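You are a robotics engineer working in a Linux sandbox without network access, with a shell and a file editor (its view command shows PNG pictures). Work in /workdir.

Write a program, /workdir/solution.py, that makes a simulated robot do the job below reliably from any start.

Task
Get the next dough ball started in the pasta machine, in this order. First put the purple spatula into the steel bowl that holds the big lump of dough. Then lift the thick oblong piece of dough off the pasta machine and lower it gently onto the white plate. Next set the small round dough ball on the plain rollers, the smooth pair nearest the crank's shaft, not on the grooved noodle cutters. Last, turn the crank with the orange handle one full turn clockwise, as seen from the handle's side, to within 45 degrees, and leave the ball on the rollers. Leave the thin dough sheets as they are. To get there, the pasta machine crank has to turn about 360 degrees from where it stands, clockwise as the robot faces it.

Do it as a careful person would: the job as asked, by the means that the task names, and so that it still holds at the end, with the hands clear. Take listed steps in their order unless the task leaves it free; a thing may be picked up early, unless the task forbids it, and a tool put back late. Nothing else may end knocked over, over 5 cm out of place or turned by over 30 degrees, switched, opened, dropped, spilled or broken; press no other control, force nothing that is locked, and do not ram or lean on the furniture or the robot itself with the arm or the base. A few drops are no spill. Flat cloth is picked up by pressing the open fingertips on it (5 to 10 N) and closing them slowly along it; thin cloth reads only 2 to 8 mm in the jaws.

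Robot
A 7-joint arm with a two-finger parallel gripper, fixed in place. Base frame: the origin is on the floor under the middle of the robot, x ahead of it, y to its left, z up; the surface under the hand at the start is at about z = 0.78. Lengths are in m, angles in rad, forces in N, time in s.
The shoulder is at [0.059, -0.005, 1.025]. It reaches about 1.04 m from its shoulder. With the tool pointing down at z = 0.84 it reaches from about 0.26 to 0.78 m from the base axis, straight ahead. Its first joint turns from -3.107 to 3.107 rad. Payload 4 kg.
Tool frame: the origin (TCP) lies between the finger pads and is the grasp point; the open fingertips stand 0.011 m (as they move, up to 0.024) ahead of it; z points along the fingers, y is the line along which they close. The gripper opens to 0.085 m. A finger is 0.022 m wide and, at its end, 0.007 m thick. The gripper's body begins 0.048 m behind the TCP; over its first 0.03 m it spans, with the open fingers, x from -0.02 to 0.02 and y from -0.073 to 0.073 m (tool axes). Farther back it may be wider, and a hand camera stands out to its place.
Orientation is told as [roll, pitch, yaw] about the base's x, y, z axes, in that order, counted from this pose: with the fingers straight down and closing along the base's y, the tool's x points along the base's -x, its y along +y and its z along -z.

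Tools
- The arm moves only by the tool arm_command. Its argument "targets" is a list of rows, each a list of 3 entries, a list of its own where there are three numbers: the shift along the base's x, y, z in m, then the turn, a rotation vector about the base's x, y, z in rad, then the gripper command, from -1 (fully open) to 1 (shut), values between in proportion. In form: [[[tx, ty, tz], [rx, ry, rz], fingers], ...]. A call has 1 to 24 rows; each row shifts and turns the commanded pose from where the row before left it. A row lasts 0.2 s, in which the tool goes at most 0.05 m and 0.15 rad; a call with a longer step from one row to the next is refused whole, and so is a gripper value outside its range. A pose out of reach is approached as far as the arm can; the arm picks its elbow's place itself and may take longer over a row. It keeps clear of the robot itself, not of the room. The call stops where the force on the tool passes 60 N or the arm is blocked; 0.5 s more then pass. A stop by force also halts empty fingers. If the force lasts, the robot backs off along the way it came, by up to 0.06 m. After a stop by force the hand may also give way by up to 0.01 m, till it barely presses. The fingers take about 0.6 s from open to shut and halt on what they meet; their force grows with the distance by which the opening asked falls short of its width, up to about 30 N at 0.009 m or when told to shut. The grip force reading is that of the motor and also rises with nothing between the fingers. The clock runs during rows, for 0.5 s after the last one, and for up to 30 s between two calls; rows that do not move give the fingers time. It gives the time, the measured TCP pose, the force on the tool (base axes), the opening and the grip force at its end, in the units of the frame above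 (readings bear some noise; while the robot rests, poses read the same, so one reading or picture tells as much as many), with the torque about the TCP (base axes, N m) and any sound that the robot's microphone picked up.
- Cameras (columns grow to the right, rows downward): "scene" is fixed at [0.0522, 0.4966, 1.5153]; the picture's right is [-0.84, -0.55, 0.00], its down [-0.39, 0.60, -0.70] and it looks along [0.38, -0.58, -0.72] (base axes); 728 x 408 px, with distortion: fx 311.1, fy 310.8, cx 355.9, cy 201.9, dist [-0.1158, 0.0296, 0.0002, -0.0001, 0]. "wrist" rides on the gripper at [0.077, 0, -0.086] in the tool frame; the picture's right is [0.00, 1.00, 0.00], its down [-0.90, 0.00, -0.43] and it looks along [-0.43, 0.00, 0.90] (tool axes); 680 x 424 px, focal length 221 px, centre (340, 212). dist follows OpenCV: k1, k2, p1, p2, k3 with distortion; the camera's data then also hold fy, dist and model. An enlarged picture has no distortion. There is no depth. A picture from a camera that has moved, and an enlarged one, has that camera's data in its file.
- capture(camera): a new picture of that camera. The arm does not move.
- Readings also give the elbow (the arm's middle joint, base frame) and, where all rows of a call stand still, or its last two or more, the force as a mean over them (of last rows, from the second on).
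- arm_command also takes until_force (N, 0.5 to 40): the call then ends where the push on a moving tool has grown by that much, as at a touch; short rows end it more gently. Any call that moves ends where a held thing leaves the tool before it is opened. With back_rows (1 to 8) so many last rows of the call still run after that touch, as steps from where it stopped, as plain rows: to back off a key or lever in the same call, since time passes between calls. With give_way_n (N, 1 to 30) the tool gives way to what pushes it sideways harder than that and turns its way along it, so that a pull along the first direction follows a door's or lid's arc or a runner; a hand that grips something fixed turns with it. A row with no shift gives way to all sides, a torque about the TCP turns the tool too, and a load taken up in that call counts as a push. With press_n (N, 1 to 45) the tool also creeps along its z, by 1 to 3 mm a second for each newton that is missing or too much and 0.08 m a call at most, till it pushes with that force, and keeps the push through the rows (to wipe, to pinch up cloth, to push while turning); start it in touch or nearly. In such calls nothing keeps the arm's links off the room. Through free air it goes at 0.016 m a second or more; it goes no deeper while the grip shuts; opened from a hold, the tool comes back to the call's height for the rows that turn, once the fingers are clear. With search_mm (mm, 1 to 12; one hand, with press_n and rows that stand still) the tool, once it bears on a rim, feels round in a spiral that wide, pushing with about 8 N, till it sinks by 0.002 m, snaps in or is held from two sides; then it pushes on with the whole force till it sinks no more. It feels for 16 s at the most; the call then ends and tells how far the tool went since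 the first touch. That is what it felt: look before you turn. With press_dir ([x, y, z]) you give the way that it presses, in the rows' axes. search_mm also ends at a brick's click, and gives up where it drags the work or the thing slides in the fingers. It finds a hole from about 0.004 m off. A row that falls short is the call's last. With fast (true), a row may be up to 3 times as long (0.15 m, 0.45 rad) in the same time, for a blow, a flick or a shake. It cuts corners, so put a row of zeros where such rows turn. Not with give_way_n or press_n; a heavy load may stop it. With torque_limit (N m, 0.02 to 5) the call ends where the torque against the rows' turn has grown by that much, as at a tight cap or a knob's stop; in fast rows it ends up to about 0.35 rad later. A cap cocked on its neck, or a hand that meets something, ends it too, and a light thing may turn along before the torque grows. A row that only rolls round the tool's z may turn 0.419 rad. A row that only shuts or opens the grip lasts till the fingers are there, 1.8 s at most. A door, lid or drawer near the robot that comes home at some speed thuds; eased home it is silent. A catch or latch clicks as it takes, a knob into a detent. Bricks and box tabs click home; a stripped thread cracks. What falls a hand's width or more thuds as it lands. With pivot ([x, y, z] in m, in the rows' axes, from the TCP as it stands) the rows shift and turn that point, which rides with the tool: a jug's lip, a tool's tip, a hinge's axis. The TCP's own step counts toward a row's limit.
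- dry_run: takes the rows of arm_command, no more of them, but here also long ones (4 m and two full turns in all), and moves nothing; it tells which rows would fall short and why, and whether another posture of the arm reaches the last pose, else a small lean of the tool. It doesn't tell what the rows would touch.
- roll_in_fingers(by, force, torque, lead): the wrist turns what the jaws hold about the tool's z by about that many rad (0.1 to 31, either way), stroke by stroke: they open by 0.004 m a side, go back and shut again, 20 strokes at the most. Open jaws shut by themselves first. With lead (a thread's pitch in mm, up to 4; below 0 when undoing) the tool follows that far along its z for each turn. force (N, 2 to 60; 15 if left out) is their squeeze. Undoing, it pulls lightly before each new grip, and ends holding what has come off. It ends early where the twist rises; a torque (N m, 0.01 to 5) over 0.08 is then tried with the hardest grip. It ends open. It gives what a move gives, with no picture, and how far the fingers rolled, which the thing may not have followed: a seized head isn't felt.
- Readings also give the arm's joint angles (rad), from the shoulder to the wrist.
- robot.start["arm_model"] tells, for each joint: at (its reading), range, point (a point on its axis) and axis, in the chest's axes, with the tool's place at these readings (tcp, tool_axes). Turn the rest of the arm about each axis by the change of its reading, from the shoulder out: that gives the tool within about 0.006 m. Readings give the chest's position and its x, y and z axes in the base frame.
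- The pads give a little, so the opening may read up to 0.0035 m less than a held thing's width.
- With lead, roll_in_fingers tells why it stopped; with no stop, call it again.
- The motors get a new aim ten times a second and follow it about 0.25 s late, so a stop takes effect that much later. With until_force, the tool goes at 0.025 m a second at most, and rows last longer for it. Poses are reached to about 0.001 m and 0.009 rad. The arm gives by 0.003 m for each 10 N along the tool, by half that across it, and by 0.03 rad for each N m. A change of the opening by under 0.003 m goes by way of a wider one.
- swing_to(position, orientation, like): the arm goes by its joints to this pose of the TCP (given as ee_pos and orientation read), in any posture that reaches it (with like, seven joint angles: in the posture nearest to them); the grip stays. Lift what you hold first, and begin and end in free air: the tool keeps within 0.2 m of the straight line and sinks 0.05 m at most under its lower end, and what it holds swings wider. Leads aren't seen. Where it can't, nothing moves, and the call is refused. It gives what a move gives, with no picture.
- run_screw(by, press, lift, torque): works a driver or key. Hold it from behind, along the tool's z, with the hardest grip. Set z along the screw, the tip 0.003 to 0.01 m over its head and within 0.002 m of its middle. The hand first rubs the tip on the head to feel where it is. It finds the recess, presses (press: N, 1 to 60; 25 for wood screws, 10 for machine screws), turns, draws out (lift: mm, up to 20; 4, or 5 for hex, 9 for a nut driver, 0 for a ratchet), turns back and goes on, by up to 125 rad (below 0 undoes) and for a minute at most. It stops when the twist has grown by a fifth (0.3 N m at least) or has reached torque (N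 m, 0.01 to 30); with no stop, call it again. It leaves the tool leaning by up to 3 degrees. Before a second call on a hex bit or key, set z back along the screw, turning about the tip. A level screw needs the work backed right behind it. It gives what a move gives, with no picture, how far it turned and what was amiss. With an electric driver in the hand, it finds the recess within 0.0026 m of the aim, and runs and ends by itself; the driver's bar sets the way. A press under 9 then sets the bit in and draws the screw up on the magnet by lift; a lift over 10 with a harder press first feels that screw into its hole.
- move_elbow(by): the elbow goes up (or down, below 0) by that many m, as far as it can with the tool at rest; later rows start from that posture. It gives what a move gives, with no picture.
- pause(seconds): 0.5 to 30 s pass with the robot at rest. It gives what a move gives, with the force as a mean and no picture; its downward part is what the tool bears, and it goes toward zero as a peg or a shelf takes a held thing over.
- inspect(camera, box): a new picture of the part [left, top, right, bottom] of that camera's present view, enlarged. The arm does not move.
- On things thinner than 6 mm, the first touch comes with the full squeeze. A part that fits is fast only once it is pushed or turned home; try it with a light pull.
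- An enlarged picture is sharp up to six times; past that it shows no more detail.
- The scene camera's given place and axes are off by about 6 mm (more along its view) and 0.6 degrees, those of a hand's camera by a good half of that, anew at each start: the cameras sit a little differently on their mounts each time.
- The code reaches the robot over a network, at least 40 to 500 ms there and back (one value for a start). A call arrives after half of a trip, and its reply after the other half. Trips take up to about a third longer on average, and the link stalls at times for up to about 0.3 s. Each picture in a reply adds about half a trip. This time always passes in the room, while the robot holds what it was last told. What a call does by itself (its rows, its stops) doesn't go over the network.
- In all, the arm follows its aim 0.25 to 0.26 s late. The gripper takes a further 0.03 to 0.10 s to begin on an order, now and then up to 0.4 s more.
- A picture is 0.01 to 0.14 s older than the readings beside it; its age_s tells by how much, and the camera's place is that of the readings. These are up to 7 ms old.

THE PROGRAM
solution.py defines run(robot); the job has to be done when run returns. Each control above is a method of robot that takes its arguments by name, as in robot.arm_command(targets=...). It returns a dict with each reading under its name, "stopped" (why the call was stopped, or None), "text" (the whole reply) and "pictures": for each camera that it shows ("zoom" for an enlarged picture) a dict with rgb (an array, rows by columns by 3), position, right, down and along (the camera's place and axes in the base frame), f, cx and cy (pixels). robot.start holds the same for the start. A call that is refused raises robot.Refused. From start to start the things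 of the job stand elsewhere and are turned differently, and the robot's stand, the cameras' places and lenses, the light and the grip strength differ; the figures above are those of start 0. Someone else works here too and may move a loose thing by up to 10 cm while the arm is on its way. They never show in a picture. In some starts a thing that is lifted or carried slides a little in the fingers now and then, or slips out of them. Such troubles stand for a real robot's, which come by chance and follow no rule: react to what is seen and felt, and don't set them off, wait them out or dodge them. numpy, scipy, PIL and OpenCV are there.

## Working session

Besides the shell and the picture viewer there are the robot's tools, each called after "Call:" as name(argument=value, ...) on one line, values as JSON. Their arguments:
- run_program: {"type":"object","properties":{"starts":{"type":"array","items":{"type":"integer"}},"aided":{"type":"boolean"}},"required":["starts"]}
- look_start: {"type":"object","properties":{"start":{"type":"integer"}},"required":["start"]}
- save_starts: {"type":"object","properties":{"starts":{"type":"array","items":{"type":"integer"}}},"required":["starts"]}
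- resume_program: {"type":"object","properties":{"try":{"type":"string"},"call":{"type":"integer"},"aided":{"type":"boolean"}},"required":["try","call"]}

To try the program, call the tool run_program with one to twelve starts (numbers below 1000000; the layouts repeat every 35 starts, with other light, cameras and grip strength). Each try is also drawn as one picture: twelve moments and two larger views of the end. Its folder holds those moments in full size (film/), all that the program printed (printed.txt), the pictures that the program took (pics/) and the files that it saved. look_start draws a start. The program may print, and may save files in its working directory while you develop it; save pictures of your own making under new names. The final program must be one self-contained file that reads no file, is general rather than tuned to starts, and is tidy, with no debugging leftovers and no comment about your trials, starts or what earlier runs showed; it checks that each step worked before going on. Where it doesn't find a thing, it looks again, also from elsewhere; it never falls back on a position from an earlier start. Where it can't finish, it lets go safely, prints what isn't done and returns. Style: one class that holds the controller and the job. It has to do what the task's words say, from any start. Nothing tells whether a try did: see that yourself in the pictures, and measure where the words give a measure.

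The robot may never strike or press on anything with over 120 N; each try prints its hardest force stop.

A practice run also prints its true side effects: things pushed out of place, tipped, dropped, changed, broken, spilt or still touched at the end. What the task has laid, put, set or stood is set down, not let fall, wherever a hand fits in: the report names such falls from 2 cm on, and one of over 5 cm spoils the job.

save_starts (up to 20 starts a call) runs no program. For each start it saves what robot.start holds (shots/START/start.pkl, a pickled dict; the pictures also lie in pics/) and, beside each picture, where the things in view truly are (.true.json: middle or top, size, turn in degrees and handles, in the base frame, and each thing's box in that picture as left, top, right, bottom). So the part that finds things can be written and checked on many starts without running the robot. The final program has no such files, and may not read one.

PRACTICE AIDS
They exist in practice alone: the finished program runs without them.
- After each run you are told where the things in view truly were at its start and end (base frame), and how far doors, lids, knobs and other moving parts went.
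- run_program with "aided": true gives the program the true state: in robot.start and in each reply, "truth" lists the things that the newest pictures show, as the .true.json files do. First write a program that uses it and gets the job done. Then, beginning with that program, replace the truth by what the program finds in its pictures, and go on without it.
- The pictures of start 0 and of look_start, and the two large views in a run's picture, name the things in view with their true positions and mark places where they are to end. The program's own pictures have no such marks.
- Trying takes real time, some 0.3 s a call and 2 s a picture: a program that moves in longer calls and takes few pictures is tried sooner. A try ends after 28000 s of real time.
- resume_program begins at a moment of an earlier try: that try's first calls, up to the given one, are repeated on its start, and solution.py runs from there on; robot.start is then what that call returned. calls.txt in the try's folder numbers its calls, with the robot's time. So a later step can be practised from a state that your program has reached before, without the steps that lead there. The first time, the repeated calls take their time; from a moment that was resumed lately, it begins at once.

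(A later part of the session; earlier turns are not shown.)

```bash
cd /workdir && sed -n 420,850p solution.py
```

```text
    def look(self):
        return self.view(self.photo())

    def close_up(self, point, radius):
        """An enlarged hand camera picture of what lies within a radius of a point."""
        frame = self.view(self.robot.start["pictures"]["wrist"])
        height, width = frame.grey.shape
        frame.pos, frame.axes = self.pos + self.axes @ CAMERA_AT, self.axes @ self.camera_axes
        pixels = self.project(frame, point + radius * np.r_[frame.axes.T, -frame.axes.T])
        low = np.clip(pixels.min(0), 0, [width - 40, height - 40])
        high = np.clip(pixels.max(0), low + 40, [width, height])
        reply = self.robot.inspect(camera="wrist", box=[int(v) for v in (*low, *high)])
        return self.view(reply["pictures"]["zoom"])

    def calibrate(self, pictures):
        """Fit the hand camera's mount and the table's height to features seen from many poses."""
        self.mount_error, self.cast = np.zeros(6), self.colour_cast(pictures)
        sift = cv2.SIFT_create(contrastThreshold=0.015, enable_precise_upscale=True)
        views, marks, looks, pairs = [self.view(picture) for picture in pictures], [], [], []
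        for view in views:
            keys, patterns = sift.detectAndCompute(view.grey, None)
            marks.append(self.rays(view, np.array([key.pt for key in keys])) @ view.axes)
            looks.append(np.sqrt(patterns / patterns.sum(1, keepdims=True)))
        for i, j in itertools.combinations(range(len(views)), 2):
            pairs += [(i, j, marks[i][best.queryIdx], marks[j][best.trainIdx])
                      for best, second in cv2.BFMatcher().knnMatch(looks[i], looks[j], 2)
                      if best.distance < 0.78 * second.distance]
        one, other, mark, other_mark = map(np.array, zip(*pairs))
        places, axes = np.array([v.pos for v in views]), np.array([v.axes for v in views])

        def crossings(error):
            """Of each pair of rays: the miss in pixels, the nearer range, the angle, the height."""
            origins, turned = places + axes @ error[:3], axes @ turn(error[3:])
            a = np.einsum("nij,nj->ni", turned[one], mark)
            b = np.einsum("nij,nj->ni", turned[other], other_mark)
            base, normal = origins[other] - origins[one], np.cross(a, b)
            angle = np.linalg.norm(normal, axis=1) + 1e-9
            far_a, far_b = ((np.cross(base, ray) * normal).sum(1) / angle ** 2 for ray in (b, a))
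            gap = (base * normal).sum(1) / angle
            miss = gap / (np.hypot(far_a, far_b) + 1e-9) * views[0].focal[0]
            return miss, np.minimum(far_a, far_b), angle, origins[one, 2] + far_a * a[:, 2]

        error = np.zeros(6)
        miss, distance, angle, _ = crossings(error)
        usable = (abs(miss) < 12) & (distance > 0.15) & (distance < 1.5) & (angle > 0.05)
        for scale in (3, 1, 0.4, 0.3):
            error = least_squares(lambda e: np.r_[crossings(e)[0][usable], 60 * e], error,
                                  loss="cauchy", f_scale=scale, x_scale=0.003).x
        self.mount_error = error
        miss, _, angle, height = crossings(error)
        usable &= (abs(miss) < 0.8) & (angle > 0.25)
        height = height[usable & (abs(height - self.table) < 0.05)]
        if len(height) > 30:
            near = abs(height[:, None] - height) < 0.004
            self.table = float(np.median(height[near[near.sum(1).argmax()]]))

    # ---- Finding things ----

    def patches(self, view, colour, least=30):
        """The rays and mean redness of each whole patch of a colour in a view."""
        mask = np.uint8(self.coloured(view, colour))
        mask = cv2.morphologyEx(mask, cv2.MORPH_CLOSE, np.ones((5, 5)))
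        count, labels, stats, _ = cv2.connectedComponentsWithStats(mask)
        for label in 1 + np.flatnonzero(stats[1:count, cv2.CC_STAT_AREA] >= least):
            patch = labels == label
            if not (patch[[0, -1]].any() or patch[:, [0, -1]].any()):
                yield self.rays(view, np.argwhere(patch)[:, ::-1]), view.redness[patch].mean()

    @staticmethod
    def outline(view, rays, height):
        """A patch as it would lie at a height: its middle, long direction, length and width."""
        if rays[:, 2].max() > -0.2 or view.pos[2] < height + 0.03:
            return None
        points = view.pos + rays * (height - view.pos[2]) / rays[:, 2:]
        areas = (rays @ view.axes[:, 2] / -rays[:, 2]) ** 3
        middle = np.average(points, 0, areas)
        along = np.r_[np.linalg.eigh(np.cov(points[:, :2].T, aweights=areas))[1][:, 1], 0]
        s, t = (points - middle) @ along, (points - middle) @ np.cross(UP, along)
        area = areas.sum() * (height - view.pos[2]) ** 2 / view.focal.prod()
        return SimpleNamespace(middle=middle, along=along, s=s, t=t, length=np.ptp(s),
                               width=np.ptp(t), solid=area > 0.4 * np.ptp(s) * np.ptp(t))

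    def find_spatula(self, views):
        """The spatula's middle and the direction from there to its handle's end, or None."""
        sights = []
        for view in views:
            for rays, _ in self.patches(view, "purple", 100):
                shape = self.outline(view, rays, self.table + 0.006)
                if shape is None or not (0.2 < shape.length < 0.55 and shape.width > 0.03):
                    continue
                share = (shape.s - shape.s.min()) / shape.length
                if shape.t[share > 0.6].std() > shape.t[share < 0.4].std():
                    share = 1 - share
                stem = (share > 0.55) & (share < 0.95)
                line = np.polyfit(shape.s[stem], shape.t[stem], 1)
                across = np.cross(UP, shape.along)
                ends = [shape.middle + s * shape.along + np.polyval(line, s) * across
                        for s in shape.s[[share.argmin(), share.argmax()]]]
                sights.append((view.pos, np.array(ends)))
        poses = [(0.008, ends) for _, ends in sights]
        for one, other in itertools.combinations(sights, 2):
            eyes = np.array([one[0], other[0]])
            if np.linalg.norm(eyes[0] - eyes[1]) > 0.05:
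                rays = unit(np.stack([one[1], other[1]], 1) - eyes)
                ends = np.array([meet(eyes, pair) for pair in rays])
                misses = np.linalg.norm(np.cross(ends[:, None] - eyes, rays), axis=-1)
                poses.append((misses.max(), ends))
        poses = [(doubt + abs(np.linalg.norm(ends[1] - ends[0]) - SPATULA_LENGTH) / 2, ends)
                 for doubt, ends in poses if ends[:, 2].min() > self.table - 0.02]
        doubt, ends = min(poses, key=lambda pose: pose[0], default=(1, None))
        return (ends.mean(0), unit(ends[1] - ends[0])) if doubt < 0.016 else None

    def ring_score(self, views, channel, centres, radius, gap, sphere):
        """How fully a channel drops outward across a circle about each centre, at most 1."""
        angles = np.linspace(0, 2 * np.pi, 32 if sphere else 64, endpoint=False)
        total, count = 0, 10
        for view in views:
            spokes = heading(angles)
            if sphere:
                sight = unit(centres - view.pos)[:, None]
                side = unit(np.cross(sight, view.axes[:, 0]))
                spokes = spokes[:, :1] * side + spokes[:, 1:2] * np.cross(sight, side)
            inner, outer = (centres[:, None] + (radius + d) * spokes for d in (-gap, gap))
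            seen = self.seen(view, inner) & self.seen(view, outer)
            image = channel(view)
            drop = self.sample(view, image, inner) - self.sample(view, image, outer)
            total, count = total + (seen * drop / (abs(drop) + 0.1)).sum(1), count + seen.sum(1)
        return total / count

    def find_round(self, views, around, half, colour, channel, radius, least=0.25, sphere=False):
        """The centre of a round thing level with `around` and within `half` of it, or None."""
        cell = min(radius / 4, 0.01)
        grid = level_grid(around, half, cell)
        filled = ndimage.uniform_filter(self.share(views, colour, grid), int(radius / cell))
        centres = grid[(filled > 0.25) | (half < 1.5 * radius)]
        for gap in (cell, 0.004, 0.0025):
            if not len(centres):
                return None
            scores = self.ring_score(views, channel, centres, radius, gap, sphere)
            if gap == cell and scores.max() < least:
                return None
            near_best = flat_distance(centres, centres[scores.argmax()]) < 2 * gap
            weights = np.maximum(scores - 0.85 * scores.max(), 0) * near_best
            found = np.average(centres, 0, weights + 1e-12)
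            centres = level_grid(found, 1.5 * gap, gap / 4).reshape(-1, 3)
        return found

    def ring_stays(self, centre, radius, channel, tolerance):
        """Whether a new picture shows a round thing no farther than a tolerance from its place."""
        centres = level_grid(centre, 0.12, 0.005).reshape(-1, 3)
        scores = self.ring_score([self.look()], channel, centres, radius, 0.005, False)
        in_place = scores[flat_distance(centres, centre) < tolerance].max()
        return in_place > max(0.88 * scores.max(), 0.2)

    def find_plate(self, views, around=None):
        """The centre of the plate's rim, near a place or anywhere on the table."""
        around, half = (self.table_middle(), TABLE_HALF) if around is None else (around, 0.13)
        around = around * FLAT + (self.table + PLATE_HEIGHT) * UP
        return self.find_round(views, around, half, "white", lambda v: v.light, PLATE_RADIUS)

    def find_bowl(self, views, around=None):
        """The centre of the bowl's rim, near a place or anywhere on the table."""
        around, half = (self.table_middle(), TABLE_HALF) if around is None else (around, 0.13)
        around = around * FLAT + (self.table + BOWL_HEIGHT) * UP
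        return self.find_round(views, around, half, "dough", lambda v: v.warmth, BOWL_RADIUS)

    def find_ball(self, views, around, half, least=0.45):
        return self.find_round(views, around, half, "dough", lambda v: v.warmth + v.light / 2,
                               BALL_RADIUS, least, sphere=True)

    def find_oblongs(self, views, colour, size, slack, redness=(-9, 9)):
        """The things of a colour and size over the table, those that most views agree on first."""
        patches = [(view, rays) for view in views for rays, red in self.patches(view, colour)
                   if redness[0] < red < redness[1]]
        found = []
        for pair in itertools.combinations(patches, 2):
            eyes = np.array([view.pos for view, _ in pair])
            sights = unit(np.array([rays.mean(0) for _, rays in pair]))
            middle = meet(eyes, sights)
            miss = np.linalg.norm(np.cross(middle - eyes[0], sights[0]))
            if np.linalg.norm(np.cross(*sights)) < 0.15 or miss > 0.008:
                continue
            height = middle[2] - self.table
            if not -0.01 < height < 0.22 or flat_distance(middle, self.shoulder) > 0.9:
                continue
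            one, other = (self.outline(view, rays, middle[2]) for view, rays in pair)
            if one and other and one.solid and other.solid:
                misfit = miss + max(abs(shape.length - size[0]) + abs(shape.width - size[1])
                                    for shape in (one, other))
                along = unit(one.along + other.along * np.sign(one.along @ other.along))
                found.append(SimpleNamespace(misfit=misfit, middle=middle, along=along))
        found = [f for f in found if f.misfit < slack]

        def rank(thing):
            return -sum(flat_distance(thing.middle, f.middle) < 0.02 for f in found), thing.misfit

        return sorted(found, key=rank)

    def find_handle(self, views):
        return next(iter(self.find_oblongs(views, "orange", HANDLE_SIZE, 0.04, (0.15, 9))), None)

    def find_piece(self, views):
        others = [(self.ball, 0.03), (self.bowl, BOWL_RADIUS), (self.on_machine(self.handle), 0.06)]
        for piece in self.find_oblongs(views, "dough", PIECE_SIZE, 0.065):
            if all(other is None or flat_distance(piece.middle, other) > radius
                   for other, radius in others):
                return piece
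        return None

    def edge_score(self, views, origin, yaw, offsets, gap):
        """How well the machine's long edges match some views, for each sideways offset."""
        frame = turn(yaw * UP)
        along = np.linspace(-0.06, 0.06, 24)[:, None, None]
        lines = along * frame[:, 0] + MACHINE_EDGES @ frame[:, 1:].T
        points = origin + lines + np.reshape(offsets, (-1, 1, 1, 1)) * frame[:, 1]
        score = 0
        for view in views:
            image = view.light + view.redness / 2
            step = (self.sample(view, image, points + gap * frame[:, 1])
                    - self.sample(view, image, points - gap * frame[:, 1]))
            step = self.seen(view, points) * step / (abs(step) + 0.25)
            score = score + abs(step.reshape(len(points), 4, 6, -1).mean(2)).mean((1, 2))
        return score / len(views)

    def fit_machine(self, views, origin, yaw, half):
        """The origin and yaw near a guess at which the machine's edges match, or None."""
        offsets = np.arange(-half, half, 0.001)
        guesses = [(origin + up * UP, yaw + spin) for up in (-0.008, -0.004, 0, 0.004, 0.008)
                   for spin in np.arange(-6, 7) * 0.0125]
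        scores = np.array([self.edge_score(views, *guess, offsets, 0.0012) for guess in guesses])
        best, k = np.unravel_index(scores.argmax(), scores.shape)
        origin, yaw = guesses[best]

        def pose(x):
            aside = (offsets[k] + x[0] / 1000) * heading(yaw + np.pi / 2)
            return origin + aside + x[1] / 1000 * UP, yaw + x[2] / 100

        def cost(x):
            return 0.002 * x[1] ** 2 - self.edge_score(views, *pose(x), 0.0, 0.0007)[0]

        fit = minimize(cost, np.zeros(3), method="Nelder-Mead",
                       options={"initial_simplex": np.r_[np.eye(3), [np.zeros(3)]], "xatol": 0.03})
        return pose(fit.x) if -fit.fun > 0.4 else None

    # ---- Planning ----

    def lump_heights(self, views):
        """A map of the heights in the bowl, from the level at which the views' textures agree."""
        grid = level_grid(self.bowl * FLAT + self.table * UP, 0.116, 0.002)
        radii = flat_distance(grid, self.bowl)
        wall = np.interp(radii, *BOWL_WALL)
        textures = []
        for view in views:
            size = view.focal[0] / np.linalg.norm(self.bowl - view.pos) / 1000
            grey = np.float32(view.grey)
            fine, coarse = (cv2.GaussianBlur(grey, (0, 0), scale * size) for scale in (0.8, 4))
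            texture = fine - coarse
            texture /= np.sqrt(cv2.GaussianBlur(texture ** 2, (0, 0), 4 * size) + 0.5)
            spatula = ndimage.binary_dilation(self.coloured(view, "purple"), iterations=4)
            textures.append(texture * ~spatula)
        levels, agreement = np.arange(0, 0.125, 0.002), []
        for level in levels:
            points = grid + level * UP
            seen = [self.seen(view, points) * self.sample(view, texture, points)
                    for view, texture in zip(views, textures)]
            products = sum(a * b for a, b in itertools.combinations(seen, 2))
            agreement.append(ndimage.gaussian_filter(products, 2.5))
        heights = ndimage.median_filter(levels[np.argmax(agreement, 0)], 7)
        dough = self.share(views, "dough", grid + heights[..., None] * UP)
        lump = (ndimage.gaussian_filter(dough, 2) > 0.5) & (radii < 0.102)
        lump = ndimage.binary_opening(lump, iterations=4)
        if not lump.any():
            raise Mishap("no lump of dough is seen in the bowl")
        hull = cv2.convexHull(np.argwhere(lump)[:, ::-1].astype(np.int32))
        return np.maximum(wall, heights * cv2.fillConvexPoly(np.uint8(lump), hull, 1))

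    @staticmethod
    def spatula_rests(heights):
        """Ways for the spatula to lie in the bowl, about the bowl's foot; deep ones cost least."""
        blade = [(s, t) for s in np.arange(-0.122, -0.04, 0.01)
                 for t in (-0.027, -0.013, 0, 0.013, 0.027)]
        stem = [(s, t) for s in np.arange(-0.04, 0.134, 0.005) for t in (-0.009, 0.009)]
        s, t = np.array([(-0.133, -0.015), (-0.133, 0.015)] + blade + stem).T
        way, aside, out, pitch = (a.reshape(-1, 1) for a in np.meshgrid(
            np.arange(0, 2 * np.pi, np.pi / 16), np.arange(-0.07, 0.071, 0.01),
            np.arange(0.015, 0.07, 0.01), np.arange(0.05, 0.5, 0.075)))
        along, across = heading(way), heading(way + np.pi / 2)
        points = (out + s * np.cos(pitch))[..., None] * along + (aside + t)[..., None] * across
        radii = np.linalg.norm(points, axis=-1)
        cells = (points[..., :2].transpose(2, 0, 1) + 0.116) / 0.002
        floor = np.maximum(ndimage.map_coordinates(heights, cells, order=1),
                           np.interp(radii, *BOWL_WALL))
        level = (floor - s * np.sin(pitch)).max(1, keepdims=True) + SPATULA_THICKNESS / 2
        cost = level - 0.018 * np.sin(pitch) + 0.6 * np.maximum(np.hypot(out, aside) - 0.062, 0)
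        return SimpleNamespace(middles=out * along[:, 0] + aside * across[:, 0] + level * UP,
                               alongs=along[:, 0] * np.cos(pitch) + UP * np.sin(pitch),
                               costs=cost[:, 0] + (radii[:, s < -0.04].max(1) > 0.111))

    def spatula_rest(self, ahead):
        """The best place for the spatula in the bowl: its middle and the way to its handle's end.

        The hand, whose camera is `ahead` (1) or behind (-1) on that way, must reach the place,
        and the handle must leave room over the plate and the ball.
        """
        middles, alongs = self.bowl * FLAT + self.table * UP + self.rests.middles, self.rests.alongs
        spins = abs(wrap(bearing(ahead * alongs.T) - self.azimuth(self.bowl)))
        costs = self.rests.costs + (spins > SPIN_RANGE - 0.1)
        ends = middles + alongs * SPATULA_LENGTH / 2
        if self.plate is not None:
            costs += 0.3 * np.maximum(0.14 - flat_distance(ends, self.plate), 0)
        if self.ball is not None:
            way_in = self.ball - 0.07 * heading(self.azimuth(self.ball))
            costs += 0.3 * np.maximum(0.14 - flat_distance(ends, way_in), 0)
        for best in np.argsort(costs)[:2000]:
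            if self.in_reach(middles[best] + 0.09 * UP, self.spatula_axes(alongs[best], ahead)):
                return middles[best], alongs[best]
        raise Mishap("the bowl is out of reach")

    @staticmethod
    def spatula_axes(along, ahead):
        """Tool axes for a grip across the spatula's handle from above."""
        across = unit(np.cross(-UP, ahead * along))
        return np.c_[ahead * along, across, np.cross(ahead * along, across)]

    def obstacles(self):
        """Points on the things that stand high enough to be in the hand's way."""
        circle = heading(np.linspace(0, 2 * np.pi, 48))
        points = [np.zeros((1, 3))]
        if self.bowl is not None:
            points += [self.bowl + 0.126 * circle, self.bowl + 0.118 * circle - 0.04 * UP,
                       self.bowl + 0.05 * circle + 0.015 * UP]
        if self.plate is not None:
            points.append(self.plate + PLATE_RADIUS * circle - 0.01 * UP)
        if self.spatula is not None and self.spatula[0][2] > self.table + 0.04:
            middle, along = self.spatula
            points.append(middle + np.linspace(-0.5, 0.5, 20)[:, None] * SPATULA_LENGTH * along)
        if self.origin is not None:
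            body = np.meshgrid(np.linspace(-0.09, 0.09, 10), np.linspace(-0.1, 0.05, 8),
                               (-0.06, -0.02, 0.02))
            crank = np.linspace(SHAFT + (-0.1, 0, 0), self.handle + (0.045, 0, 0), 8)
            grip = self.handle + np.linspace((-0.04, 0.01, 0.01), (0.04, 0.01, 0.01), 5)
            points.append(self.on_machine(np.r_[np.stack(body, -1).reshape(-1, 3), crank, grip]))
        return np.concatenate(points)

    def roomiest(self, poses, back, enough=0.02):
        """The first of some poses that leaves the hand room, coming from `back` behind it."""
        obstacles, best, most = self.obstacles(), None, -np.inf
        swept = HAND_SPHERES[:, :3] - np.array([0, 0.03, 0.06])[:, None, None] * UP
        for pos, axes in poses:
            if self.in_reach(pos, axes) and self.in_reach(pos - back * axes[:, 2], axes):
                centres = pos + swept @ axes.T
                nearest = np.linalg.norm(centres[..., None, :] - obstacles, axis=-1).min(-1)
                room = (nearest - HAND_SPHERES[:, 3]).min()
                if room > most:
                    best, most = (pos, axes), room
                if room > enough:
                    break
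        if best is None:
            raise Mishap("a place that the job needs is out of reach")
        return best

    def on_machine(self, local):
        return self.origin + np.asarray(local) @ self.frame.T

    # ---- Looking ----

    def tour(self, facing):
        """Hand camera pictures of the table from five poses about a direction."""
        pictures = []
        self.rise()
        for side, out, height, spin, lean in TOUR:
            way = facing + side
            pos = self.shoulder * FLAT + out * heading(way) + (self.table + height) * UP
            go = self.move if pictures or self.origin is not None else self.swing
            go(pos, tool_axes(way + spin, lean, way))
            pictures.append(self.photo())
        return pictures

    def look_at(self, point, radius, distance, sides=(-0.05, 0.05), spin=None):
        """Close-ups of a place from above, from poses side by side."""
        views = []
        spin = self.azimuth(point) if spin is None else spin
        across, ahead = heading(spin - np.pi / 2), 0.055 if radius < 0.2 else 0.01
        for side in sorted(sides, key=lambda side: flat_distance(point - side * across, self.aim)):
            self.travel(*self.upright(point, spin, (ahead, side, distance)))
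            views.append(self.close_up(point, radius))
        return views

    def look_where_freed(self):
        """Views of the table under the place where a thing last left the hand."""
        return self.look_at(self.freed_at * FLAT + self.table * UP, 0.25, 0.24)

    def table_middle(self):
        return self.shoulder * FLAT + 0.45 * heading(self.facing) + self.table * UP

    def search(self, name, find):
        """Look for a thing all over the table, turning further each time."""
        for side in (0, 0.4, -0.4):
            found = find([self.view(picture) for picture in self.tour(self.facing + side)])
            if found is not None:
                return found
        raise Mishap(f"the {name} is nowhere to be seen")

    def survey(self):
        """Calibrate the hand camera and get a first idea of where everything is."""
        start = self.robot.start["pictures"]
        grid = level_grid(self.shoulder * FLAT + self.table * UP, 0.9, 0.01)
        views = [self.view(start["wrist"]), self.view(start["scene"], on_hand=False)]
        purple = ndimage.gaussian_filter(self.share(views, "purple", grid), 3)
        if purple.max() > 0.1:
            self.facing = self.azimuth(grid[np.unravel_index(purple.argmax(), purple.shape)]) + 0.1
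        pictures = [start["wrist"]] + self.tour(self.facing)
        self.calibrate(pictures)
        views = [self.view(picture) for picture in pictures]
        self.spatula = self.find_spatula(views)
        self.plate, self.bowl = self.find_plate(views), self.find_bowl(views)
        self.ball = self.find_ball(views, self.table_middle() + BALL_RESTING * UP, TABLE_HALF)
        handle = self.find_handle(views) or self.search("crank's handle", self.find_handle)
        self.locate_machine(handle)

    def locate_machine(self, handle):
        """Fit the machine's frame to its edges, starting from the crank's handle."""
        views = self.look_at(handle.middle, 0.07, 0.16, spin=self.facing)
        handle = self.find_handle(views) or handle
        yaw = bearing(handle.along * np.sign(handle.along @ heading(self.facing)))
        guess = handle.middle + HANDLE_BACK * heading(yaw) - 0.04 * heading(yaw + np.pi / 2)
        guess[2] = self.table + ROLLER_HEIGHT
        for radius, distance, half in ((0.17, 0.17, 0.12), (0.09, 0.13, 0.02)):
            views = self.look_at(guess, radius, distance, (-0.06, 0), yaw)
            fit = self.fit_machine(views, guess, yaw, half)
```

```bash
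cd /workdir && sed -n 850,1280p solution.py
```

```text
            fit = self.fit_machine(views, guess, yaw, half)
            if fit is None:
                raise Mishap("the pasta machine is not recognised")
            guess, yaw = fit
        self.yaw, self.frame = yaw, turn(yaw * UP)
        shaft = self.frame[:, 0]
        self.origin = guess + shaft * (HANDLE_BACK - (guess - handle.middle) @ shaft)
        self.handle = (handle.middle - self.origin) @ self.frame
        if abs(np.linalg.norm((self.handle - SHAFT)[1:]) - CRANK_RADIUS) > 0.012:
            self.origin = None
            raise Mishap("the crank's handle does not fit the pasta machine")
        self.table = self.origin[2] - ROLLER_HEIGHT

    def locate_spatula(self):
        """Find the spatula from right above it; gives the views."""
        for _ in range(4):
            middle, along = self.spatula or self.search("spatula", self.find_spatula)
            views = self.look_at(middle, 0.25, 0.26, spin=bearing(self.outward(along, middle)))
            self.spatula = self.find_spatula(views)
            if self.spatula is not None and np.linalg.norm(self.spatula[0] - middle) < 0.04:
                return views
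        raise Mishap("the spatula is not made out")

    def locate_bowl(self):
        """Find the bowl from close by; gives three views between which it has stood still."""
        for _ in range(4):
            if self.bowl is None:
                self.bowl = self.search("bowl", self.find_bowl)
            expected = self.bowl
            views = self.look_at(expected - 0.02 * UP, 0.14, 0.17, (-0.06, 0, 0.06))
            first, last = (self.find_bowl([view], expected) for view in (views[0], views[-1]))
            self.bowl = last
            if first is None or last is None:
                continue
            if flat_distance(last, first) < 0.015 and flat_distance(last, expected) < 0.03:
                self.bowl = (first + last) / 2
                return views
        raise Mishap("the bowl is not made out")

    def locate_plate(self):
        for _ in range(2):
            if self.plate is None:
                self.plate = self.search("plate", self.find_plate)
            views = self.look_at(self.plate, 0.22, 0.22, (0,))
            self.plate = self.find_plate(views, self.plate)
            if self.plate is not None:
                return views
        raise Mishap("the plate is not made out")

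    def find_stray_ball(self, views):
        """The ball wherever it has come to lie: as a patch of its own, or on the thin sheets."""
        for patch in self.find_oblongs(views, "dough", (2 * BALL_RADIUS,) * 2, 0.025):
            if patch.middle[2] < self.table + 2 * BALL_RADIUS:
                patch.middle[2] = self.table + BALL_RESTING
            ball = self.find_ball(views, patch.middle, 0.015, 0.4)
            if ball is not None:
                return ball
        return self.find_ball(views, self.table_middle() + BALL_RESTING * UP, TABLE_HALF)

    def locate_ball(self):
        """Find the ball from close by: where it was, else where it left the hand, else anywhere."""
        for guess in (lambda: self.ball, lambda: self.find_stray_ball(self.look_where_freed()),
                      lambda: self.search("ball", self.find_stray_ball)):
            place = guess()
            if place is not None:
                views = self.look_at(place, 0.14, 0.22, (-0.04, 0.04))
                self.ball = self.find_ball(views, place, 0.12)
                if self.ball is not None:
                    return self.ball
        raise Mishap("the ball is not made out")

    def piece_on_guide(self):
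        """How far along the rollers the piece's middle is, if it leans on the guide sheet."""
        views = self.look_at(self.origin, 0.1, 0.13, (-0.06, 0), self.yaw)
        along = np.arange(-0.09, 0.09, 0.001)
        lines = [[(x, y, 0.0087 - 0.84 * y) for x in along] for y in (-0.026, -0.016, -0.006)]
        dough = self.share(views, "dough", self.on_machine(lines)).mean(0)
        labels, count = ndimage.label(dough > 0.6)
        runs = [along[labels == label] for label in range(1, count + 1)]
        run = max(runs, key=len, default=[])
        return run.mean() if 55 < len(run) < 100 else None

    def locate_piece(self):
        """The piece's middle and long direction where it has come to lie; steel may mirror it."""
        piece = self.find_piece(self.look_where_freed())
        piece = piece or self.search("oblong piece", self.find_piece)
        views = self.look_at(piece.middle, 0.11, 0.16, (-0.04, 0.04), self.yaw)
        middle = (self.find_piece(views) or piece).middle
        if middle[2] < self.table + 0.08:
            middle = middle * FLAT + (self.table + 0.01) * UP
        grid = level_grid(middle, 0.07, 0.002)
        labels, _ = ndimage.label(ndimage.binary_closing(self.share(views, "dough", grid) > 0.75))
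        near = labels[(labels > 0) & (flat_distance(grid, middle) < 0.02)]
        points = grid[labels == np.bincount(near).argmax()] if len(near) else []
        if not 0.0008 < len(points) * 0.002 ** 2 < 0.008:
            raise Mishap("the oblong piece is not made out")
        return points.mean(0), np.linalg.eigh(np.cov(points.T))[1][:, 2]

    def read_crank(self):
        """Look at the crank's handle and bring the count of its turn up to date."""
        for distance in (0.2, 0.26):
            views = self.look_at(self.on_machine(SHAFT + (-HANDLE_BACK, 0.02, 0)), 0.15, distance,
                                 (-0.06, 0.02), self.yaw)
            handle = self.find_handle(views)
            if handle is not None:
                _, y, z = (handle.middle - self.origin) @ self.frame - SHAFT
                _, y0, z0 = self.handle - SHAFT
                self.turned += wrap(np.arctan2(z, y) - np.arctan2(z0, y0) - self.turned)
                return
        raise Mishap("the crank's handle is not made out")

    # ---- The spatula ----

    def grasp_spatula(self):
        """Grip the spatula's handle near its middle or, with no room for that, drag it clear.

        Gives the camera's side (1 toward the handle's end) and the middle in the tool's frame.
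        """
        views = self.locate_spatula()
        middle, along = self.spatula
        lying = middle[2] < self.table + 0.015
        if lying:
            middle = middle * FLAT + (self.table + SPATULA_THICKNESS / 2) * UP
            along = unit(along * FLAT)
        spine = middle + np.linspace(-0.11, 0.12, 24)[:, None] * along
        square = self.spatula_axes(self.outward(along, middle), 1)
        pads = np.array([(x, y, 0) for x in (-0.01, 0.01) for y in (-0.022, 0.022)]) @ square.T

        def over_dough(point):
            return self.share(views, "dough", point + pads).max() > 0.5

        near = sorted((middle + out * along for out in (0.007, 0.025)), key=over_dough)
        far = [middle + out * along for out in (0.06, 0.09, 0.115)]
        options = [square @ turn((roll, pitch, 0)) @ turn(spin * UP)
                   for roll in (0, 0.25, -0.25, 0.45, -0.45)
                   for pitch in (0, 0.3, -0.3) for spin in (0, np.pi)]
        depth = tip_ahead(0.036) - SPATULA_THICKNESS / 2
        pos, axes = self.roomiest([(spot - depth * axes[:, 2], axes) for axes in options
                                   for spot in near + far], 0.1, 0.012)

        self.opening = 0.036
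        self.travel(pos - 0.04 * axes[:, 2], axes)
        view = self.look()
        purple = self.sample(view, view.redness - np.maximum(view.warmth, 0), spine) > 0.05
        if purple[self.seen(view, spine)].mean() < 0.8:
            raise Mishap("the spatula has been moved")
        self.approach(pos - 0.008 * axes[:, 2], axes)
        if self.shift(0.014 * axes[:, 2], 0.001, until_force=3):
            self.shift(-(0.003 if over_dough(pos + depth * axes[:, 2]) else 0.001) * axes[:, 2])
        self.take(0.0)
        if not 0.01 < self.width < 0.026:
            raise Mishap("the fingers did not get the spatula's handle")
        held = (middle - self.pos) @ axes

        if lying and (abs(held[0]) > 0.04 or axes[2, 2] > -0.99):
            things = self.obstacles()
            way = max(heading(np.arange(16) * np.pi / 8),
                      key=lambda way: flat_distance(spine[:, None] + 0.08 * way, things).min())
            self.shift(0.004 * UP)
            self.shift(0.08 * way, 0.005, until_force=4)
            self.lower(0.01, 2)
            return self.release(0.036)
        self.shift(0.04 * UP, 0.01)
        if lying and all(self.dough_touches_spatula(view) for view in views):
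            self.shake_off_dough()
        return np.sign(axes[:, 0] @ along), held

    def dough_touches_spatula(self, view):
        purple = ndimage.binary_opening(self.coloured(view, "purple"), iterations=2)
        around = ndimage.binary_dilation(purple, iterations=4)
        return (around & self.coloured(view, "dough")).sum() > 50

    def shake_off_dough(self):
        """Jiggle the spatula upward, so that a sheet clinging to it slides off and stays put."""
        self.follow([(self.aim + (0.0004 * row + 0.025 * (row % 2)) * UP, self.aim_axes)
                     for row in range(1, 97)])

    def bowl_stays(self, tolerance):
        return self.ring_stays(self.bowl, BOWL_RADIUS, lambda view: view.warmth, tolerance)

    def move_spatula(self):
        views = self.locate_bowl()
        self.rests = self.rests or self.spatula_rests(self.lump_heights(views))
        hold = self.grasp_spatula() or self.grasp_spatula()
        if hold is None:
            raise Mishap("there is no room to grip the spatula")
        ahead, held = hold
        for _ in range(3):
            rest, slope = self.spatula_rest(ahead)
            axes = self.spatula_axes(slope, ahead)
            pos = rest - axes @ held
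            self.travel(pos + 0.09 * UP, axes, 0.03)
            if self.bowl_stays(0.012):
                self.move(pos + 0.045 * UP, step=0.015)
                if self.lower(0.07, 2.5) and self.bowl_stays(0.02):
                    break
            self.locate_bowl()
        else:
            raise Mishap("the bowl does not stay in its place")
        if self.pos[2] > pos[2] + 0.015:
            self.lower(self.pos[2] - pos[2] - 0.005, 5)
        if self.pos[2] > pos[2] + 0.03:
            self.rests = None
            raise Mishap("the spatula finds no rest in the bowl")
        self.spatula = rest, slope
        self.release(0.032)

    def spatula_in_bowl(self):
        """Whether, seen from above, most of the spatula lies within the bowl's rim."""
        views = self.look_at(self.bowl, 0.26, 0.26)
        self.spatula = self.find_spatula(views) or self.spatula
        self.bowl = self.find_bowl(views, self.bowl)
        if self.bowl is None:
            self.locate_bowl()
            views = self.look_at(self.bowl, 0.26, 0.26)
        grid = level_grid(self.bowl, 0.26, 0.002)
        radii = flat_distance(grid, self.bowl)[self.share(views, "purple", grid) > 0.25]
        return (radii < BOWL_RADIUS).sum() * 0.002 ** 2 > 0.003 and np.median(radii) < 0.1

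    # ---- The oblong piece ----

    def pinch(self):
        """Pinch the dough between the fingertips, unless something hard is in there too."""
        self.pinches += 1
        self.take(2 * NIP)
        if self.squeeze > 20:
            self.taken_from = None
            raise Mishap("the fingers have caught something hard")

    def pinch_piece_on_guide(self, along):
        """Pinch the piece that leans on the guide sheet, with the hand tilted to match."""
        axes = turn(-0.384 * self.frame[:, 0]) @ tool_axes(self.yaw)
        guide = GUIDE_EDGE[1] + GUIDE_SLOPE * (-0.02 - GUIDE_EDGE[0])
        tips = self.on_machine((along, -0.02, guide + 0.0055))
        self.opening = 0.044
        self.travel(tips - (tip_ahead(self.opening) + 0.04) * axes[:, 2], axes)
        self.shift(0.04 * axes[:, 2], 0.008)
        self.grip(0.036)
        self.shift(0.008 * axes[:, 2], 0.001, until_force=3)
        self.pinch()
        self.shift(self.frame @ (0.003, -0.005, 0.012), 0.003)
        self.shift(0.04 * UP, 0.01)

    def pinch_loose_piece(self):
        """Press the open fingertips on the piece wherever it lies and gather it up.

        They close along the rollers or the plate's rim, so as not to catch these, or else across
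        the piece. Each further try is turned a little.
        """
        middle, along = self.locate_piece()
        self.opening = 0.075
        if middle[2] > self.table + 0.08:
            along, self.opening = self.frame[:, 1], 0.06
        elif flat_distance(middle, self.plate) < PLATE_RADIUS + 0.03:
            along = middle - self.plate
        sides = bearing(along) + np.roll([0, 0, 0.4, -0.4, 0.8, -0.8], -self.pinches)
        options = [tool_axes(side + flip) @ turn((0, pitch, 0))
                   for pitch in (0, 0.2, -0.2, 0.4, -0.4, 0.55, -0.55)
                   for side in sides for flip in (0, np.pi)]
        pos, axes = self.roomiest([(middle - tip_ahead(self.opening) * axes[:, 2], axes)
                                   for axes in options], 0.1, 0.01)
        self.travel(pos - 0.03 * axes[:, 2], axes)
        self.shift(0.046 * axes[:, 2], 0.002, until_force=3)
        self.gather(0.012)
        self.shift(-0.002 * axes[:, 2])
        self.pinch()
        self.shift(-0.04 * axes[:, 2], 0.008)

    def move_piece(self):
        self.locate_plate()
        along = None if self.pinches else self.piece_on_guide()
        if along is None:
            self.pinch_loose_piece()
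        else:
            self.pinch_piece_on_guide(along)
        if (self.pos - self.origin) @ self.frame[:, 1] < 0.15:
            for over_table in ((-0.005, 0.06, 0.09), (-0.03, 0.24, 0.09)):
                self.travel(*self.upright(self.on_machine(over_table), self.yaw), 0.03)

        for _ in range(3):
            way = self.azimuth(self.plate)
            tips = self.plate * FLAT + (self.table + PLATE_FLOOR) * UP
            options = [tool_axes(way + spin, lean, way) for lean in (0, -0.1, 0.1, -0.2, 0.2, -0.3)
                       for spin in (0, 0.6, -0.6, 1.2, -1.2)]
            pos, axes = self.roomiest([(tips - tip_ahead(0.01) * axes[:, 2], axes)
                                       for axes in options], 0)
            self.travel(pos + 0.16 * UP, axes, 0.03)
            if self.plate_stays():
                self.approach(pos + 0.04 * UP, axes)
                if self.lower(0.06, 2) and self.plate_stays():
                    return self.release(0.05)
            self.locate_plate()
        raise Mishap("the oblong piece finds no rest on the plate")

    def plate_stays(self):
        return self.ring_stays(self.plate, PLATE_RADIUS, lambda view: view.light, 0.015)

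    def piece_on_plate(self):
        views = self.locate_plate()
        grid = level_grid(self.plate - 0.005 * UP, 0.1, 0.002)
        radii = flat_distance(grid, self.plate)[self.share(views, "dough", grid) > 0.5]
        return (radii < 0.08).sum() * 0.002 ** 2 > 0.001 and np.median(radii) < 0.06

    # ---- The ball ----

    def ball_grip(self, ball):
        """A pose with the ball between the fingers; on the machine they close along the rollers."""
        if ball[2] > self.table + 0.08:
            spin = bearing(self.outward(self.frame[:, 1], ball))
            return self.upright(ball, spin, (0, 0, BALL_DEPTH))
        options = [tool_axes(self.azimuth(ball) + side, lean, self.azimuth(ball) + side)
                   for lean in np.arange(0, 0.8, 0.05)
                   for side in sorted(np.arange(-1.5, 1.6, 0.25), key=abs)]
        return self.roomiest([(ball - BALL_DEPTH * axes[:, 2], axes) for axes in options], 0.12)

    def move_ball(self):
        pos, axes = self.ball_grip(self.locate_ball())
        self.opening = 0.06
        self.travel(pos - 0.06 * axes[:, 2], axes)
        ball = self.find_ball([self.close_up(self.ball, 0.05)], self.ball, 0.02, 0.17)
        if ball is None or flat_distance(ball, self.ball) > 0.01:
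            raise Mishap("the ball has been moved")
        self.shift((ball - self.ball) / 2 + 0.03 * axes[:, 2], 0.01)
        if self.shift(0.03 * axes[:, 2], 0.004, until_force=3):
            self.shift(-0.003 * axes[:, 2])
        self.ball = None
        self.take(0.027)
        self.shift(-0.03 * axes[:, 2], 0.008)
        self.rise(0.02)

        seat = self.on_machine(BALL_SEAT)
        self.travel(*self.ball_grip(seat + 0.025 * UP), 0.03)
        if not self.lower(0.035, 1.5):
            raise Mishap("the rollers are not felt under the ball")
        self.ball = seat
        self.release(0.05)

    def ball_on_rollers(self):
        seat = self.on_machine(BALL_SEAT)
        views = self.look_at(seat, 0.09, 0.13, (-0.03, 0.03), self.yaw)
        ball = self.find_ball(views, seat, 0.08, 0.38)
        if ball is None:
            return False
        self.ball = ball
        along, across, _ = abs((ball - seat) @ self.frame)
        return along < 0.055 and across < 0.016

    # ---- The crank ----

    def crank_pose(self, turned, tilt):
        """The hand on the handle at a turn of the crank, tilted about the handle."""
        shaft, side = self.frame[:, 0], self.frame[:, 1]
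        grip = SHAFT + turn((turned, 0, 0)) @ (self.handle - SHAFT) - (0.008, 0, 0)
        return self.on_machine(grip), turn(tilt * shaft) @ turn(-0.2 * side) @ tool_axes(self.yaw)

    def turn_crank(self):
        """Turn the crank in strokes; the hand turns with the handle and grips anew for each."""
        self.read_crank()
        strokes = int(np.ceil(abs(2 * np.pi - self.turned) / 0.8))
        ends = np.linspace(self.turned, 2 * np.pi, strokes + 1)
        tilt = None
        self.opening = 0.05
        for begin, end in zip(ends, ends[1:]):
            aside = (self.crank_pose(end, 0)[0] - self.origin) @ self.frame[:, 1]
            first = min(np.arcsin((aside + 0.09) / HAND_LENGTH), (end - begin) / 2) - (end - begin)
            if tilt is None:
                pos, axes = self.crank_pose(begin, first)
                self.travel(pos - 0.05 * axes[:, 2], axes)
                if self.shift(0.05 * axes[:, 2], 0.005, until_force=8):
                    raise Mishap("the fingers met something at the crank's handle")
            else:
                self.follow([self.crank_pose(begin, t) for t in np.linspace(tilt, first, 8)[1:]])
            self.grip(0.0)
            if not 0.015 < self.width < 0.03:
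                raise Mishap("the fingers did not get the crank's handle")
            self.follow([self.crank_pose(begin + t, first + t)
                         for t in np.linspace(0, end - begin, 11)[1:]])
            self.turned, tilt = end, first + end - begin
            self.grip(0.045)
        self.release(0.05)

    def crank_turned(self):
        self.read_crank()
        return abs(self.turned - 2 * np.pi) < 0.25

    # ---- The job ----

    def attempt(self, act, worked, highest):
        """Do a step until a look shows that it has worked. False if it never does.

        A thing that left the hand above the height `highest` is taken up and set down again.
        """
        for tries_left in reversed(range(TRIES)):
            self.guarded(act)
            if self.guarded(worked) and (self.freed_at[2] < self.table + highest or tries_left < 2):
                return True
        return False

    def guarded(self, action):
        """Run an action; after any trouble, let go safely and get clear."""
        try:
            return action()
        except Exception as trouble:
            print(f"Starting over: {trouble}.")
            self.recover()
            return False

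    def work(self):
        steps = [("find the pasta machine", self.survey, lambda: self.origin is not None, np.inf),
                 ("put the spatula into the bowl", self.move_spatula, self.spatula_in_bowl, 0.15),
                 ("lay the oblong piece on the plate", self.move_piece, self.piece_on_plate, 0.06),
                 ("set the ball on the plain rollers", self.move_ball, self.ball_on_rollers, 0.165),
                 ("turn the crank", self.turn_crank, self.crank_turned, np.inf),
                 ("leave the ball on the rollers", self.keep_ball, self.ball_on_rollers, np.inf)]
        while steps and self.attempt(*steps[0][1:]):
            steps.pop(0)
        with suppress(Mishap):
            self.travel(*self.upright(self.table_middle() + 0.3 * UP, self.facing))
        undone = "; ".join(step[0] for step in steps)
        print(f"Not done: {undone}." if undone else "The job is done.")

    def keep_ball(self):
        if not self.ball_on_rollers():
            self.move_ball()


def run(robot):
    PastaJob(robot).work()
```

Call:
run_program(starts=[20,21,22,23,24], aided=false)

```text
start 20: the program ran to its end; ended at 329 s after 204 calls; force stops 0; side effects: spatula was dropped, not set down; purple spatula was let fall 7 cm into its place; picture: runs/029_start20/film.png
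truly, at the start (base frame, m): purple spatula middle [0.606, -0.21, 0.784], turned 77.0 degrees; floury dough bowl middle [0.705, 0.17, 0.827], turned -179.0 degrees; flattened dough piece middle [0.532, -0.447, 0.901]; side plate middle [0.33, -0.06, 0.79], turned -90.0 degrees; dough ball middle [0.864, 0.007, 0.795]; pasta machine rollers top [0.566, -0.434, 0.893], turned -93.0 degrees; pasta machine crank middle [0.503, -0.395, 0.871], turned to -0.0 degrees (shut 0.0, open 360.0); plain roller middle [0.566, -0.448, 0.88], turned to -0.0 degrees (shut 0.0, open 360.0); left wide noodle roller middle [0.563, -0.499, 0.887], turned to 0.0 degrees (shut 0.0, open 360.0); right wide noodle roller middle [0.562, -0.516, 0.887], turned to 0.0 degrees (shut 0.0, open 360.0); left fine noodle roller middle [0.561, -0.535, 0.887], turned to 0.0 degrees (shut 0.0, open 360.0); right fine noodle roller middle [0.56, -0.552, 0.887], turned to 0.0 degrees (shut 0.0, open 360.0); thickness dial middle [0.668, -0.436, 0.88], turned to 45.0 degrees (shut 0.0, open 270.0)
truly, at the end (base frame, m): purple spatula middle [0.655, 0.205, 0.869], turned 98.0 degrees; floury dough bowl middle [0.705, 0.17, 0.827], turned -179.0 degrees; flattened dough piece middle [0.336, -0.047, 0.792]; side plate middle [0.33, -0.06, 0.79], turned -90.0 degrees; dough ball middle [0.567, -0.434, 0.912]; pasta machine rollers top [0.566, -0.434, 0.893], turned -93.0 degrees; pasta machine crank middle [0.503, -0.394, 0.873], turned to 365.5 degrees (shut 0.0, open 360.0); dough sheet middle [0.676, -0.185, 0.782]; plain roller middle [0.566, -0.448, 0.88], turned to 365.5 degrees (shut 0.0, open 360.0); thickness dial middle [0.668, -0.436, 0.88], turned to 45.0 degrees (shut 0.0, open 270.0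); dough sheet middle [0.74, -0.185, 0.782]; left wide noodle roller middle [0.563, -0.499, 0.887], turned to 0.0 degrees (shut 0.0, open 360.0); right wide noodle roller middle [0.562, -0.516, 0.887], turned to 0.0 degrees (shut 0.0, open 360.0); left fine noodle roller middle [0.561, -0.535, 0.887], turned to 0.0 degrees (shut 0.0, open 360.0); dough sheet middle [0.804, -0.176, 0.782]; right fine noodle roller middle [0.56, -0.552, 0.887], turned to 0.0 degrees (shut 0.0, open 360.0)
truly, parts that move: pasta machine crank turns from 0 (shut) to 360 (open) degrees: -0 at the start, -0.4 to 365.5 on the way, 365.5 at the end; plain roller turns from 0 (shut) to 360 (open) degrees: -0 at the start, -0.4 to 365.5 on the way, 365.5 at the end; left wide noodle roller turns from 0 (shut) to 360 (open) degrees: 0 at the start, 0 to 0 on the way, 0 at the end; right wide noodle roller turns from 0 (shut) to 360 (open) degrees: 0 at the start, 0 to 0 on the way, 0 at the end; left fine noodle roller turns from 0 (shut) to 360 (open) degrees: 0 at the start, 0 to 0 on the way, 0 at the end; right fine noodle roller turns from 0 (shut) to 360 (open) degrees: 0 at the start, 0 to 0 on the way, 0 at the end; thickness dial turns from 0 (shut) to 270 (open) degrees: 45 at the start, 45 to 45 on the way, 45 at the end
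Starting over: the fingers are empty.
The job is done.

start 21: the program ran to its end; ended at 287 s after 171 calls; force stops 0; side effects: none; picture: runs/029_start21/film.png
truly, at the start (base frame, m): purple spatula middle [0.323, -0.14, 0.784], turned 19.0 degrees; floury dough bowl middle [0.612, 0.158, 0.827], turned 150.0 degrees; flattened dough piece middle [0.532, -0.397, 0.901]; side plate middle [0.28, 0.127, 0.79], turned 91.0 degrees; dough ball middle [0.864, 0.057, 0.795]; pasta machine rollers top [0.566, -0.384, 0.893], turned -93.0 degrees; pasta machine crank middle [0.503, -0.345, 0.871], turned to -0.0 degrees (shut 0.0, open 360.0)
truly, at the end (base frame, m): purple spatula middle [0.586, 0.107, 0.868], turned -70.0 degrees; floury dough bowl middle [0.612, 0.158, 0.827], turned 150.0 degrees; flattened dough piece middle [0.273, 0.145, 0.793]; side plate middle [0.28, 0.127, 0.79], turned 91.0 degrees; dough ball middle [0.567, -0.383, 0.912]; pasta machine rollers top [0.566, -0.384, 0.893], turned -93.0 degrees; pasta machine crank middle [0.503, -0.345, 0.871], turned to 360.7 degrees (shut 0.0, open 360.0); plain roller middle [0.566, -0.398, 0.88], turned to 360.7 degrees (shut 0.0, open 360.0); left wide noodle roller middle [0.563, -0.45, 0.887], turned to 0.0 degrees (shut 0.0, open 360.0); right wide noodle roller middle [0.562, -0.467, 0.887], turned to 0.0 degrees (shut 0.0, open 360.0); left fine noodle roller middle [0.561, -0.485, 0.887], turned to 0.0 degrees (shut 0.0, open 360.0); thickness dial middle [0.668, -0.386, 0.88], turned to 45.0 degrees (shut 0.0, open 270.0); right fine noodle roller middle [0.56, -0.502, 0.887], turned to 0.0 degrees (shut 0.0, open 360.0); dough sheet middle [0.676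, -0.135, 0.782]; baking powder lid middle [0.75, -0.435, 0.884], turned 100.0 degrees; baking powder tub middle [0.75, -0.435, 0.835], turned 100.0 degrees
truly, parts that move: pasta machine crank turns from 0 (shut) to 360 (open) degrees: -0 at the start, -0.4 to 360.7 on the way, 360.7 at the end; plain roller turns from 0 (shut) to 360 (open) degrees: -0 at the start, -0.4 to 360.7 on the way, 360.7 at the end; right wide noodle roller turns from 0 (shut) to 360 (open) degrees: 0 at the start, 0 to 0 on the way, 0 at the end; left fine noodle roller turns from 0 (shut) to 360 (open) degrees: 0 at the start, 0 to 0 on the way, 0 at the end; thickness dial turns from 0 (shut) to 270 (open) degrees: 45 at the start, 45 to 45 on the way, 45 at the end; right fine noodle roller turns from 0 (shut) to 360 (open) degrees: 0 at the start, 0 to 0 on the way, 0 at the end; left wide noodle roller turns from 0 (shut) to 360 (open) degrees: 0 at the start, 0 to 0 on the way, 0 at the end
The job is done.

start 22: the program ran to its end; ended at 369 s after 198 calls; force stops 0; side effects: none; picture: runs/029_start22/film.png
truly, at the start (base frame, m): purple spatula middle [0.602, -0.027, 0.784], turned -4.0 degrees; floury dough bowl middle [0.608, 0.158, 0.827], turned -90.0 degrees; flattened dough piece middle [0.532, -0.447, 0.901]; side plate middle [0.318, -0.168, 0.79], turned 168.0 degrees; dough ball middle [0.864, 0.007, 0.795]; pasta machine rollers top [0.566, -0.434, 0.893], turned -93.0 degrees; pasta machine crank middle [0.503, -0.395, 0.871], turned to -0.0 degrees (shut 0.0, open 360.0); dough lump middle [0.616, 0.174, 0.827]
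truly, at the end (base frame, m): purple spatula middle [0.676, 0.144, 0.867], turned 34.0 degrees; floury dough bowl middle [0.608, 0.158, 0.827], turned -90.0 degrees; flattened dough piece middle [0.332, -0.155, 0.793]; side plate middle [0.318, -0.168, 0.79], turned 168.0 degrees; dough ball middle [0.567, -0.434, 0.912]; pasta machine rollers top [0.566, -0.434, 0.893], turned -93.0 degrees; pasta machine crank middle [0.503, -0.395, 0.873], turned to 364.3 degrees (shut 0.0, open 360.0); dough lump middle [0.615, 0.175, 0.827]; dough sheet middle [0.674, -0.182, 0.782]; dough sheet middle [0.74, -0.186, 0.782]
truly, parts that move: pasta machine crank turns from 0 (shut) to 360 (open) degrees: -0 at the start, -0.6 to 364.3 on the way, 364.3 at the end; plain roller turns from 0 (shut) to 360 (open) degrees: -0 at the start, -0.6 to 364.3 on the way, 364.3 at the end; thickness dial turns from 0 (shut) to 270 (open) degrees: 45 at the start, 45 to 45 on the way, 45 at the end; left wide noodle roller turns from 0 (shut) to 360 (open) degrees: 0 at the start, 0 to 0 on the way, 0 at the end; right wide noodle roller turns from 0 (shut) to 360 (open) degrees: 0 at the start, 0 to 0 on the way, 0 at the end; left fine noodle roller turns from 0 (shut) to 360 (open) degrees: 0 at the start, 0 to 0 on the way, 0 at the end; right fine noodle roller turns from 0 (shut) to 360 (open) degrees: 0 at the start, 0 to 0 on the way, 0 at the end
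The job is done.

start 23: the program ran to its end; ended at 377 s after 179 calls; force stops 0; side effects: none; picture: runs/029_start23/film.png
truly, at the start (base frame, m): purple spatula middle [0.6, -0.242, 0.785], turned 60.0 degrees; floury dough bowl middle [0.583, 0.12, 0.827], turned -81.0 degrees; flattened dough piece middle [0.532, -0.447, 0.901]; side plate middle [0.301, 0.087, 0.79], turned 77.0 degrees; dough ball middle [0.864, 0.007, 0.795]; pasta machine rollers top [0.566, -0.434, 0.893], turned -93.0 degrees; pasta machine crank middle [0.503, -0.395, 0.871], turned to -0.0 degrees (shut 0.0, open 360.0); dough lump middle [0.588, 0.137, 0.827]; dough sheet middle [0.676, -0.185, 0.782]
truly, at the end (base frame, m): purple spatula middle [0.651, 0.117, 0.867], turned 44.0 degrees; floury dough bowl middle [0.583, 0.12, 0.827], turned -81.0 degrees; flattened dough piece middle [0.299, 0.106, 0.793]; side plate middle [0.301, 0.087, 0.79], turned 77.0 degrees; dough ball middle [0.567, -0.432, 0.909]; pasta machine rollers top [0.566, -0.434, 0.893], turned -93.0 degrees; pasta machine crank middle [0.503, -0.395, 0.873], turned to 363.5 degrees (shut 0.0, open 360.0); dough sheet middle [0.676, -0.185, 0.782]; dough lump middle [0.588, 0.137, 0.827]; dough sheet middle [0.74, -0.186, 0.782]; plain roller middle [0.566, -0.448, 0.88], turned to 363.5 degrees (shut 0.0, open 360.0); thickness dial middle [0.668, -0.436, 0.88], turned to 45.0 degrees (shut 0.0, open 270.0); dough sheet middle [0.804, -0.176, 0.782]; left wide noodle roller middle [0.563, -0.5, 0.887], turned to 0.0 degrees (shut 0.0, open 360.0)
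truly, parts that move: pasta machine crank turns from 0 (shut) to 360 (open) degrees: -0 at the start, -0.6 to 363.5 on the way, 363.5 at the end; plain roller turns from 0 (shut) to 360 (open) degrees: -0 at the start, -0.6 to 363.5 on the way, 363.5 at the end; thickness dial turns from 0 (shut) to 270 (open) degrees: 45 at the start, 45 to 45 on the way, 45 at the end; right wide noodle roller turns from 0 (shut) to 360 (open) degrees: 0 at the start, 0 to 0 on the way, 0 at the end; left fine noodle roller turns from 0 (shut) to 360 (open) degrees: 0 at the start, 0 to 0 on the way, 0 at the end; right fine noodle roller turns from 0 (shut) to 360 (open) degrees: 0 at the start, 0 to 0 on the way, 0 at the end; left wide noodle roller turns from 0 (shut) to 360 (open) degrees: 0 at the start, 0 to 0 on the way, 0 at the end
The job is done.

start 24: the program ran to its end; ended at 320 s after 175 calls; force stops 0; side effects: none; picture: runs/029_start24/film.png
truly, at the start (base frame, m): purple spatula middle [0.576, 0.376, 0.786], turned -28.0 degrees; floury dough bowl middle [0.353, 0.578, 0.827], turned -45.0 degrees; flattened dough piece middle [0.727, 0.096, 0.901]; side plate middle [0.263, 0.304, 0.79], turned 58.0 degrees; dough ball middle [0.641, 0.651, 0.795]; pasta machine rollers top [0.742, 0.13, 0.893], turned -48.0 degrees; pasta machine crank middle [0.671, 0.112, 0.871], turned to -0.0 degrees (shut 0.0, open 360.0)
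truly, at the end (base frame, m): purple spatula middle [0.411, 0.612, 0.874], turned 78.0 degrees; floury dough bowl middle [0.353, 0.578, 0.827], turned -45.0 degrees; flattened dough piece middle [0.257, 0.312, 0.792]; side plate middle [0.263, 0.304, 0.79], turned 58.0 degrees; dough ball middle [0.741, 0.13, 0.911]; pasta machine rollers top [0.742, 0.13, 0.893], turned -48.0 degrees; pasta machine crank middle [0.67, 0.113, 0.872], turned to 362.9 degrees (shut 0.0, open 360.0); dough lump middle [0.347, 0.594, 0.827]; dough sheet middle [0.644, 0.382, 0.782]
truly, parts that move: pasta machine crank turns from 0 (shut) to 360 (open) degrees: -0 at the start, -0.4 to 362.9 on the way, 362.9 at the end; plain roller turns from 0 (shut) to 360 (open) degrees: -0 at the start, -0.4 to 362.9 on the way, 362.9 at the end; thickness dial turns from 0 (shut) to 270 (open) degrees: 45 at the start, 45 to 45 on the way, 45 at the end; right wide noodle roller turns from 0 (shut) to 360 (open) degrees: 0 at the start, 0 to 0 on the way, 0 at the end; right fine noodle roller turns from 0 (shut) to 360 (open) degrees: 0 at the start, 0 to 0 on the way, 0 at the end; left wide noodle roller turns from 0 (shut) to 360 (open) degrees: 0 at the start, 0 to 0 on the way, 0 at the end; left fine noodle roller turns from 0 (shut) to 360 (open) degrees: 0 at the start, 0 to 0 on the way, 0 at the end
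The job is done.
```

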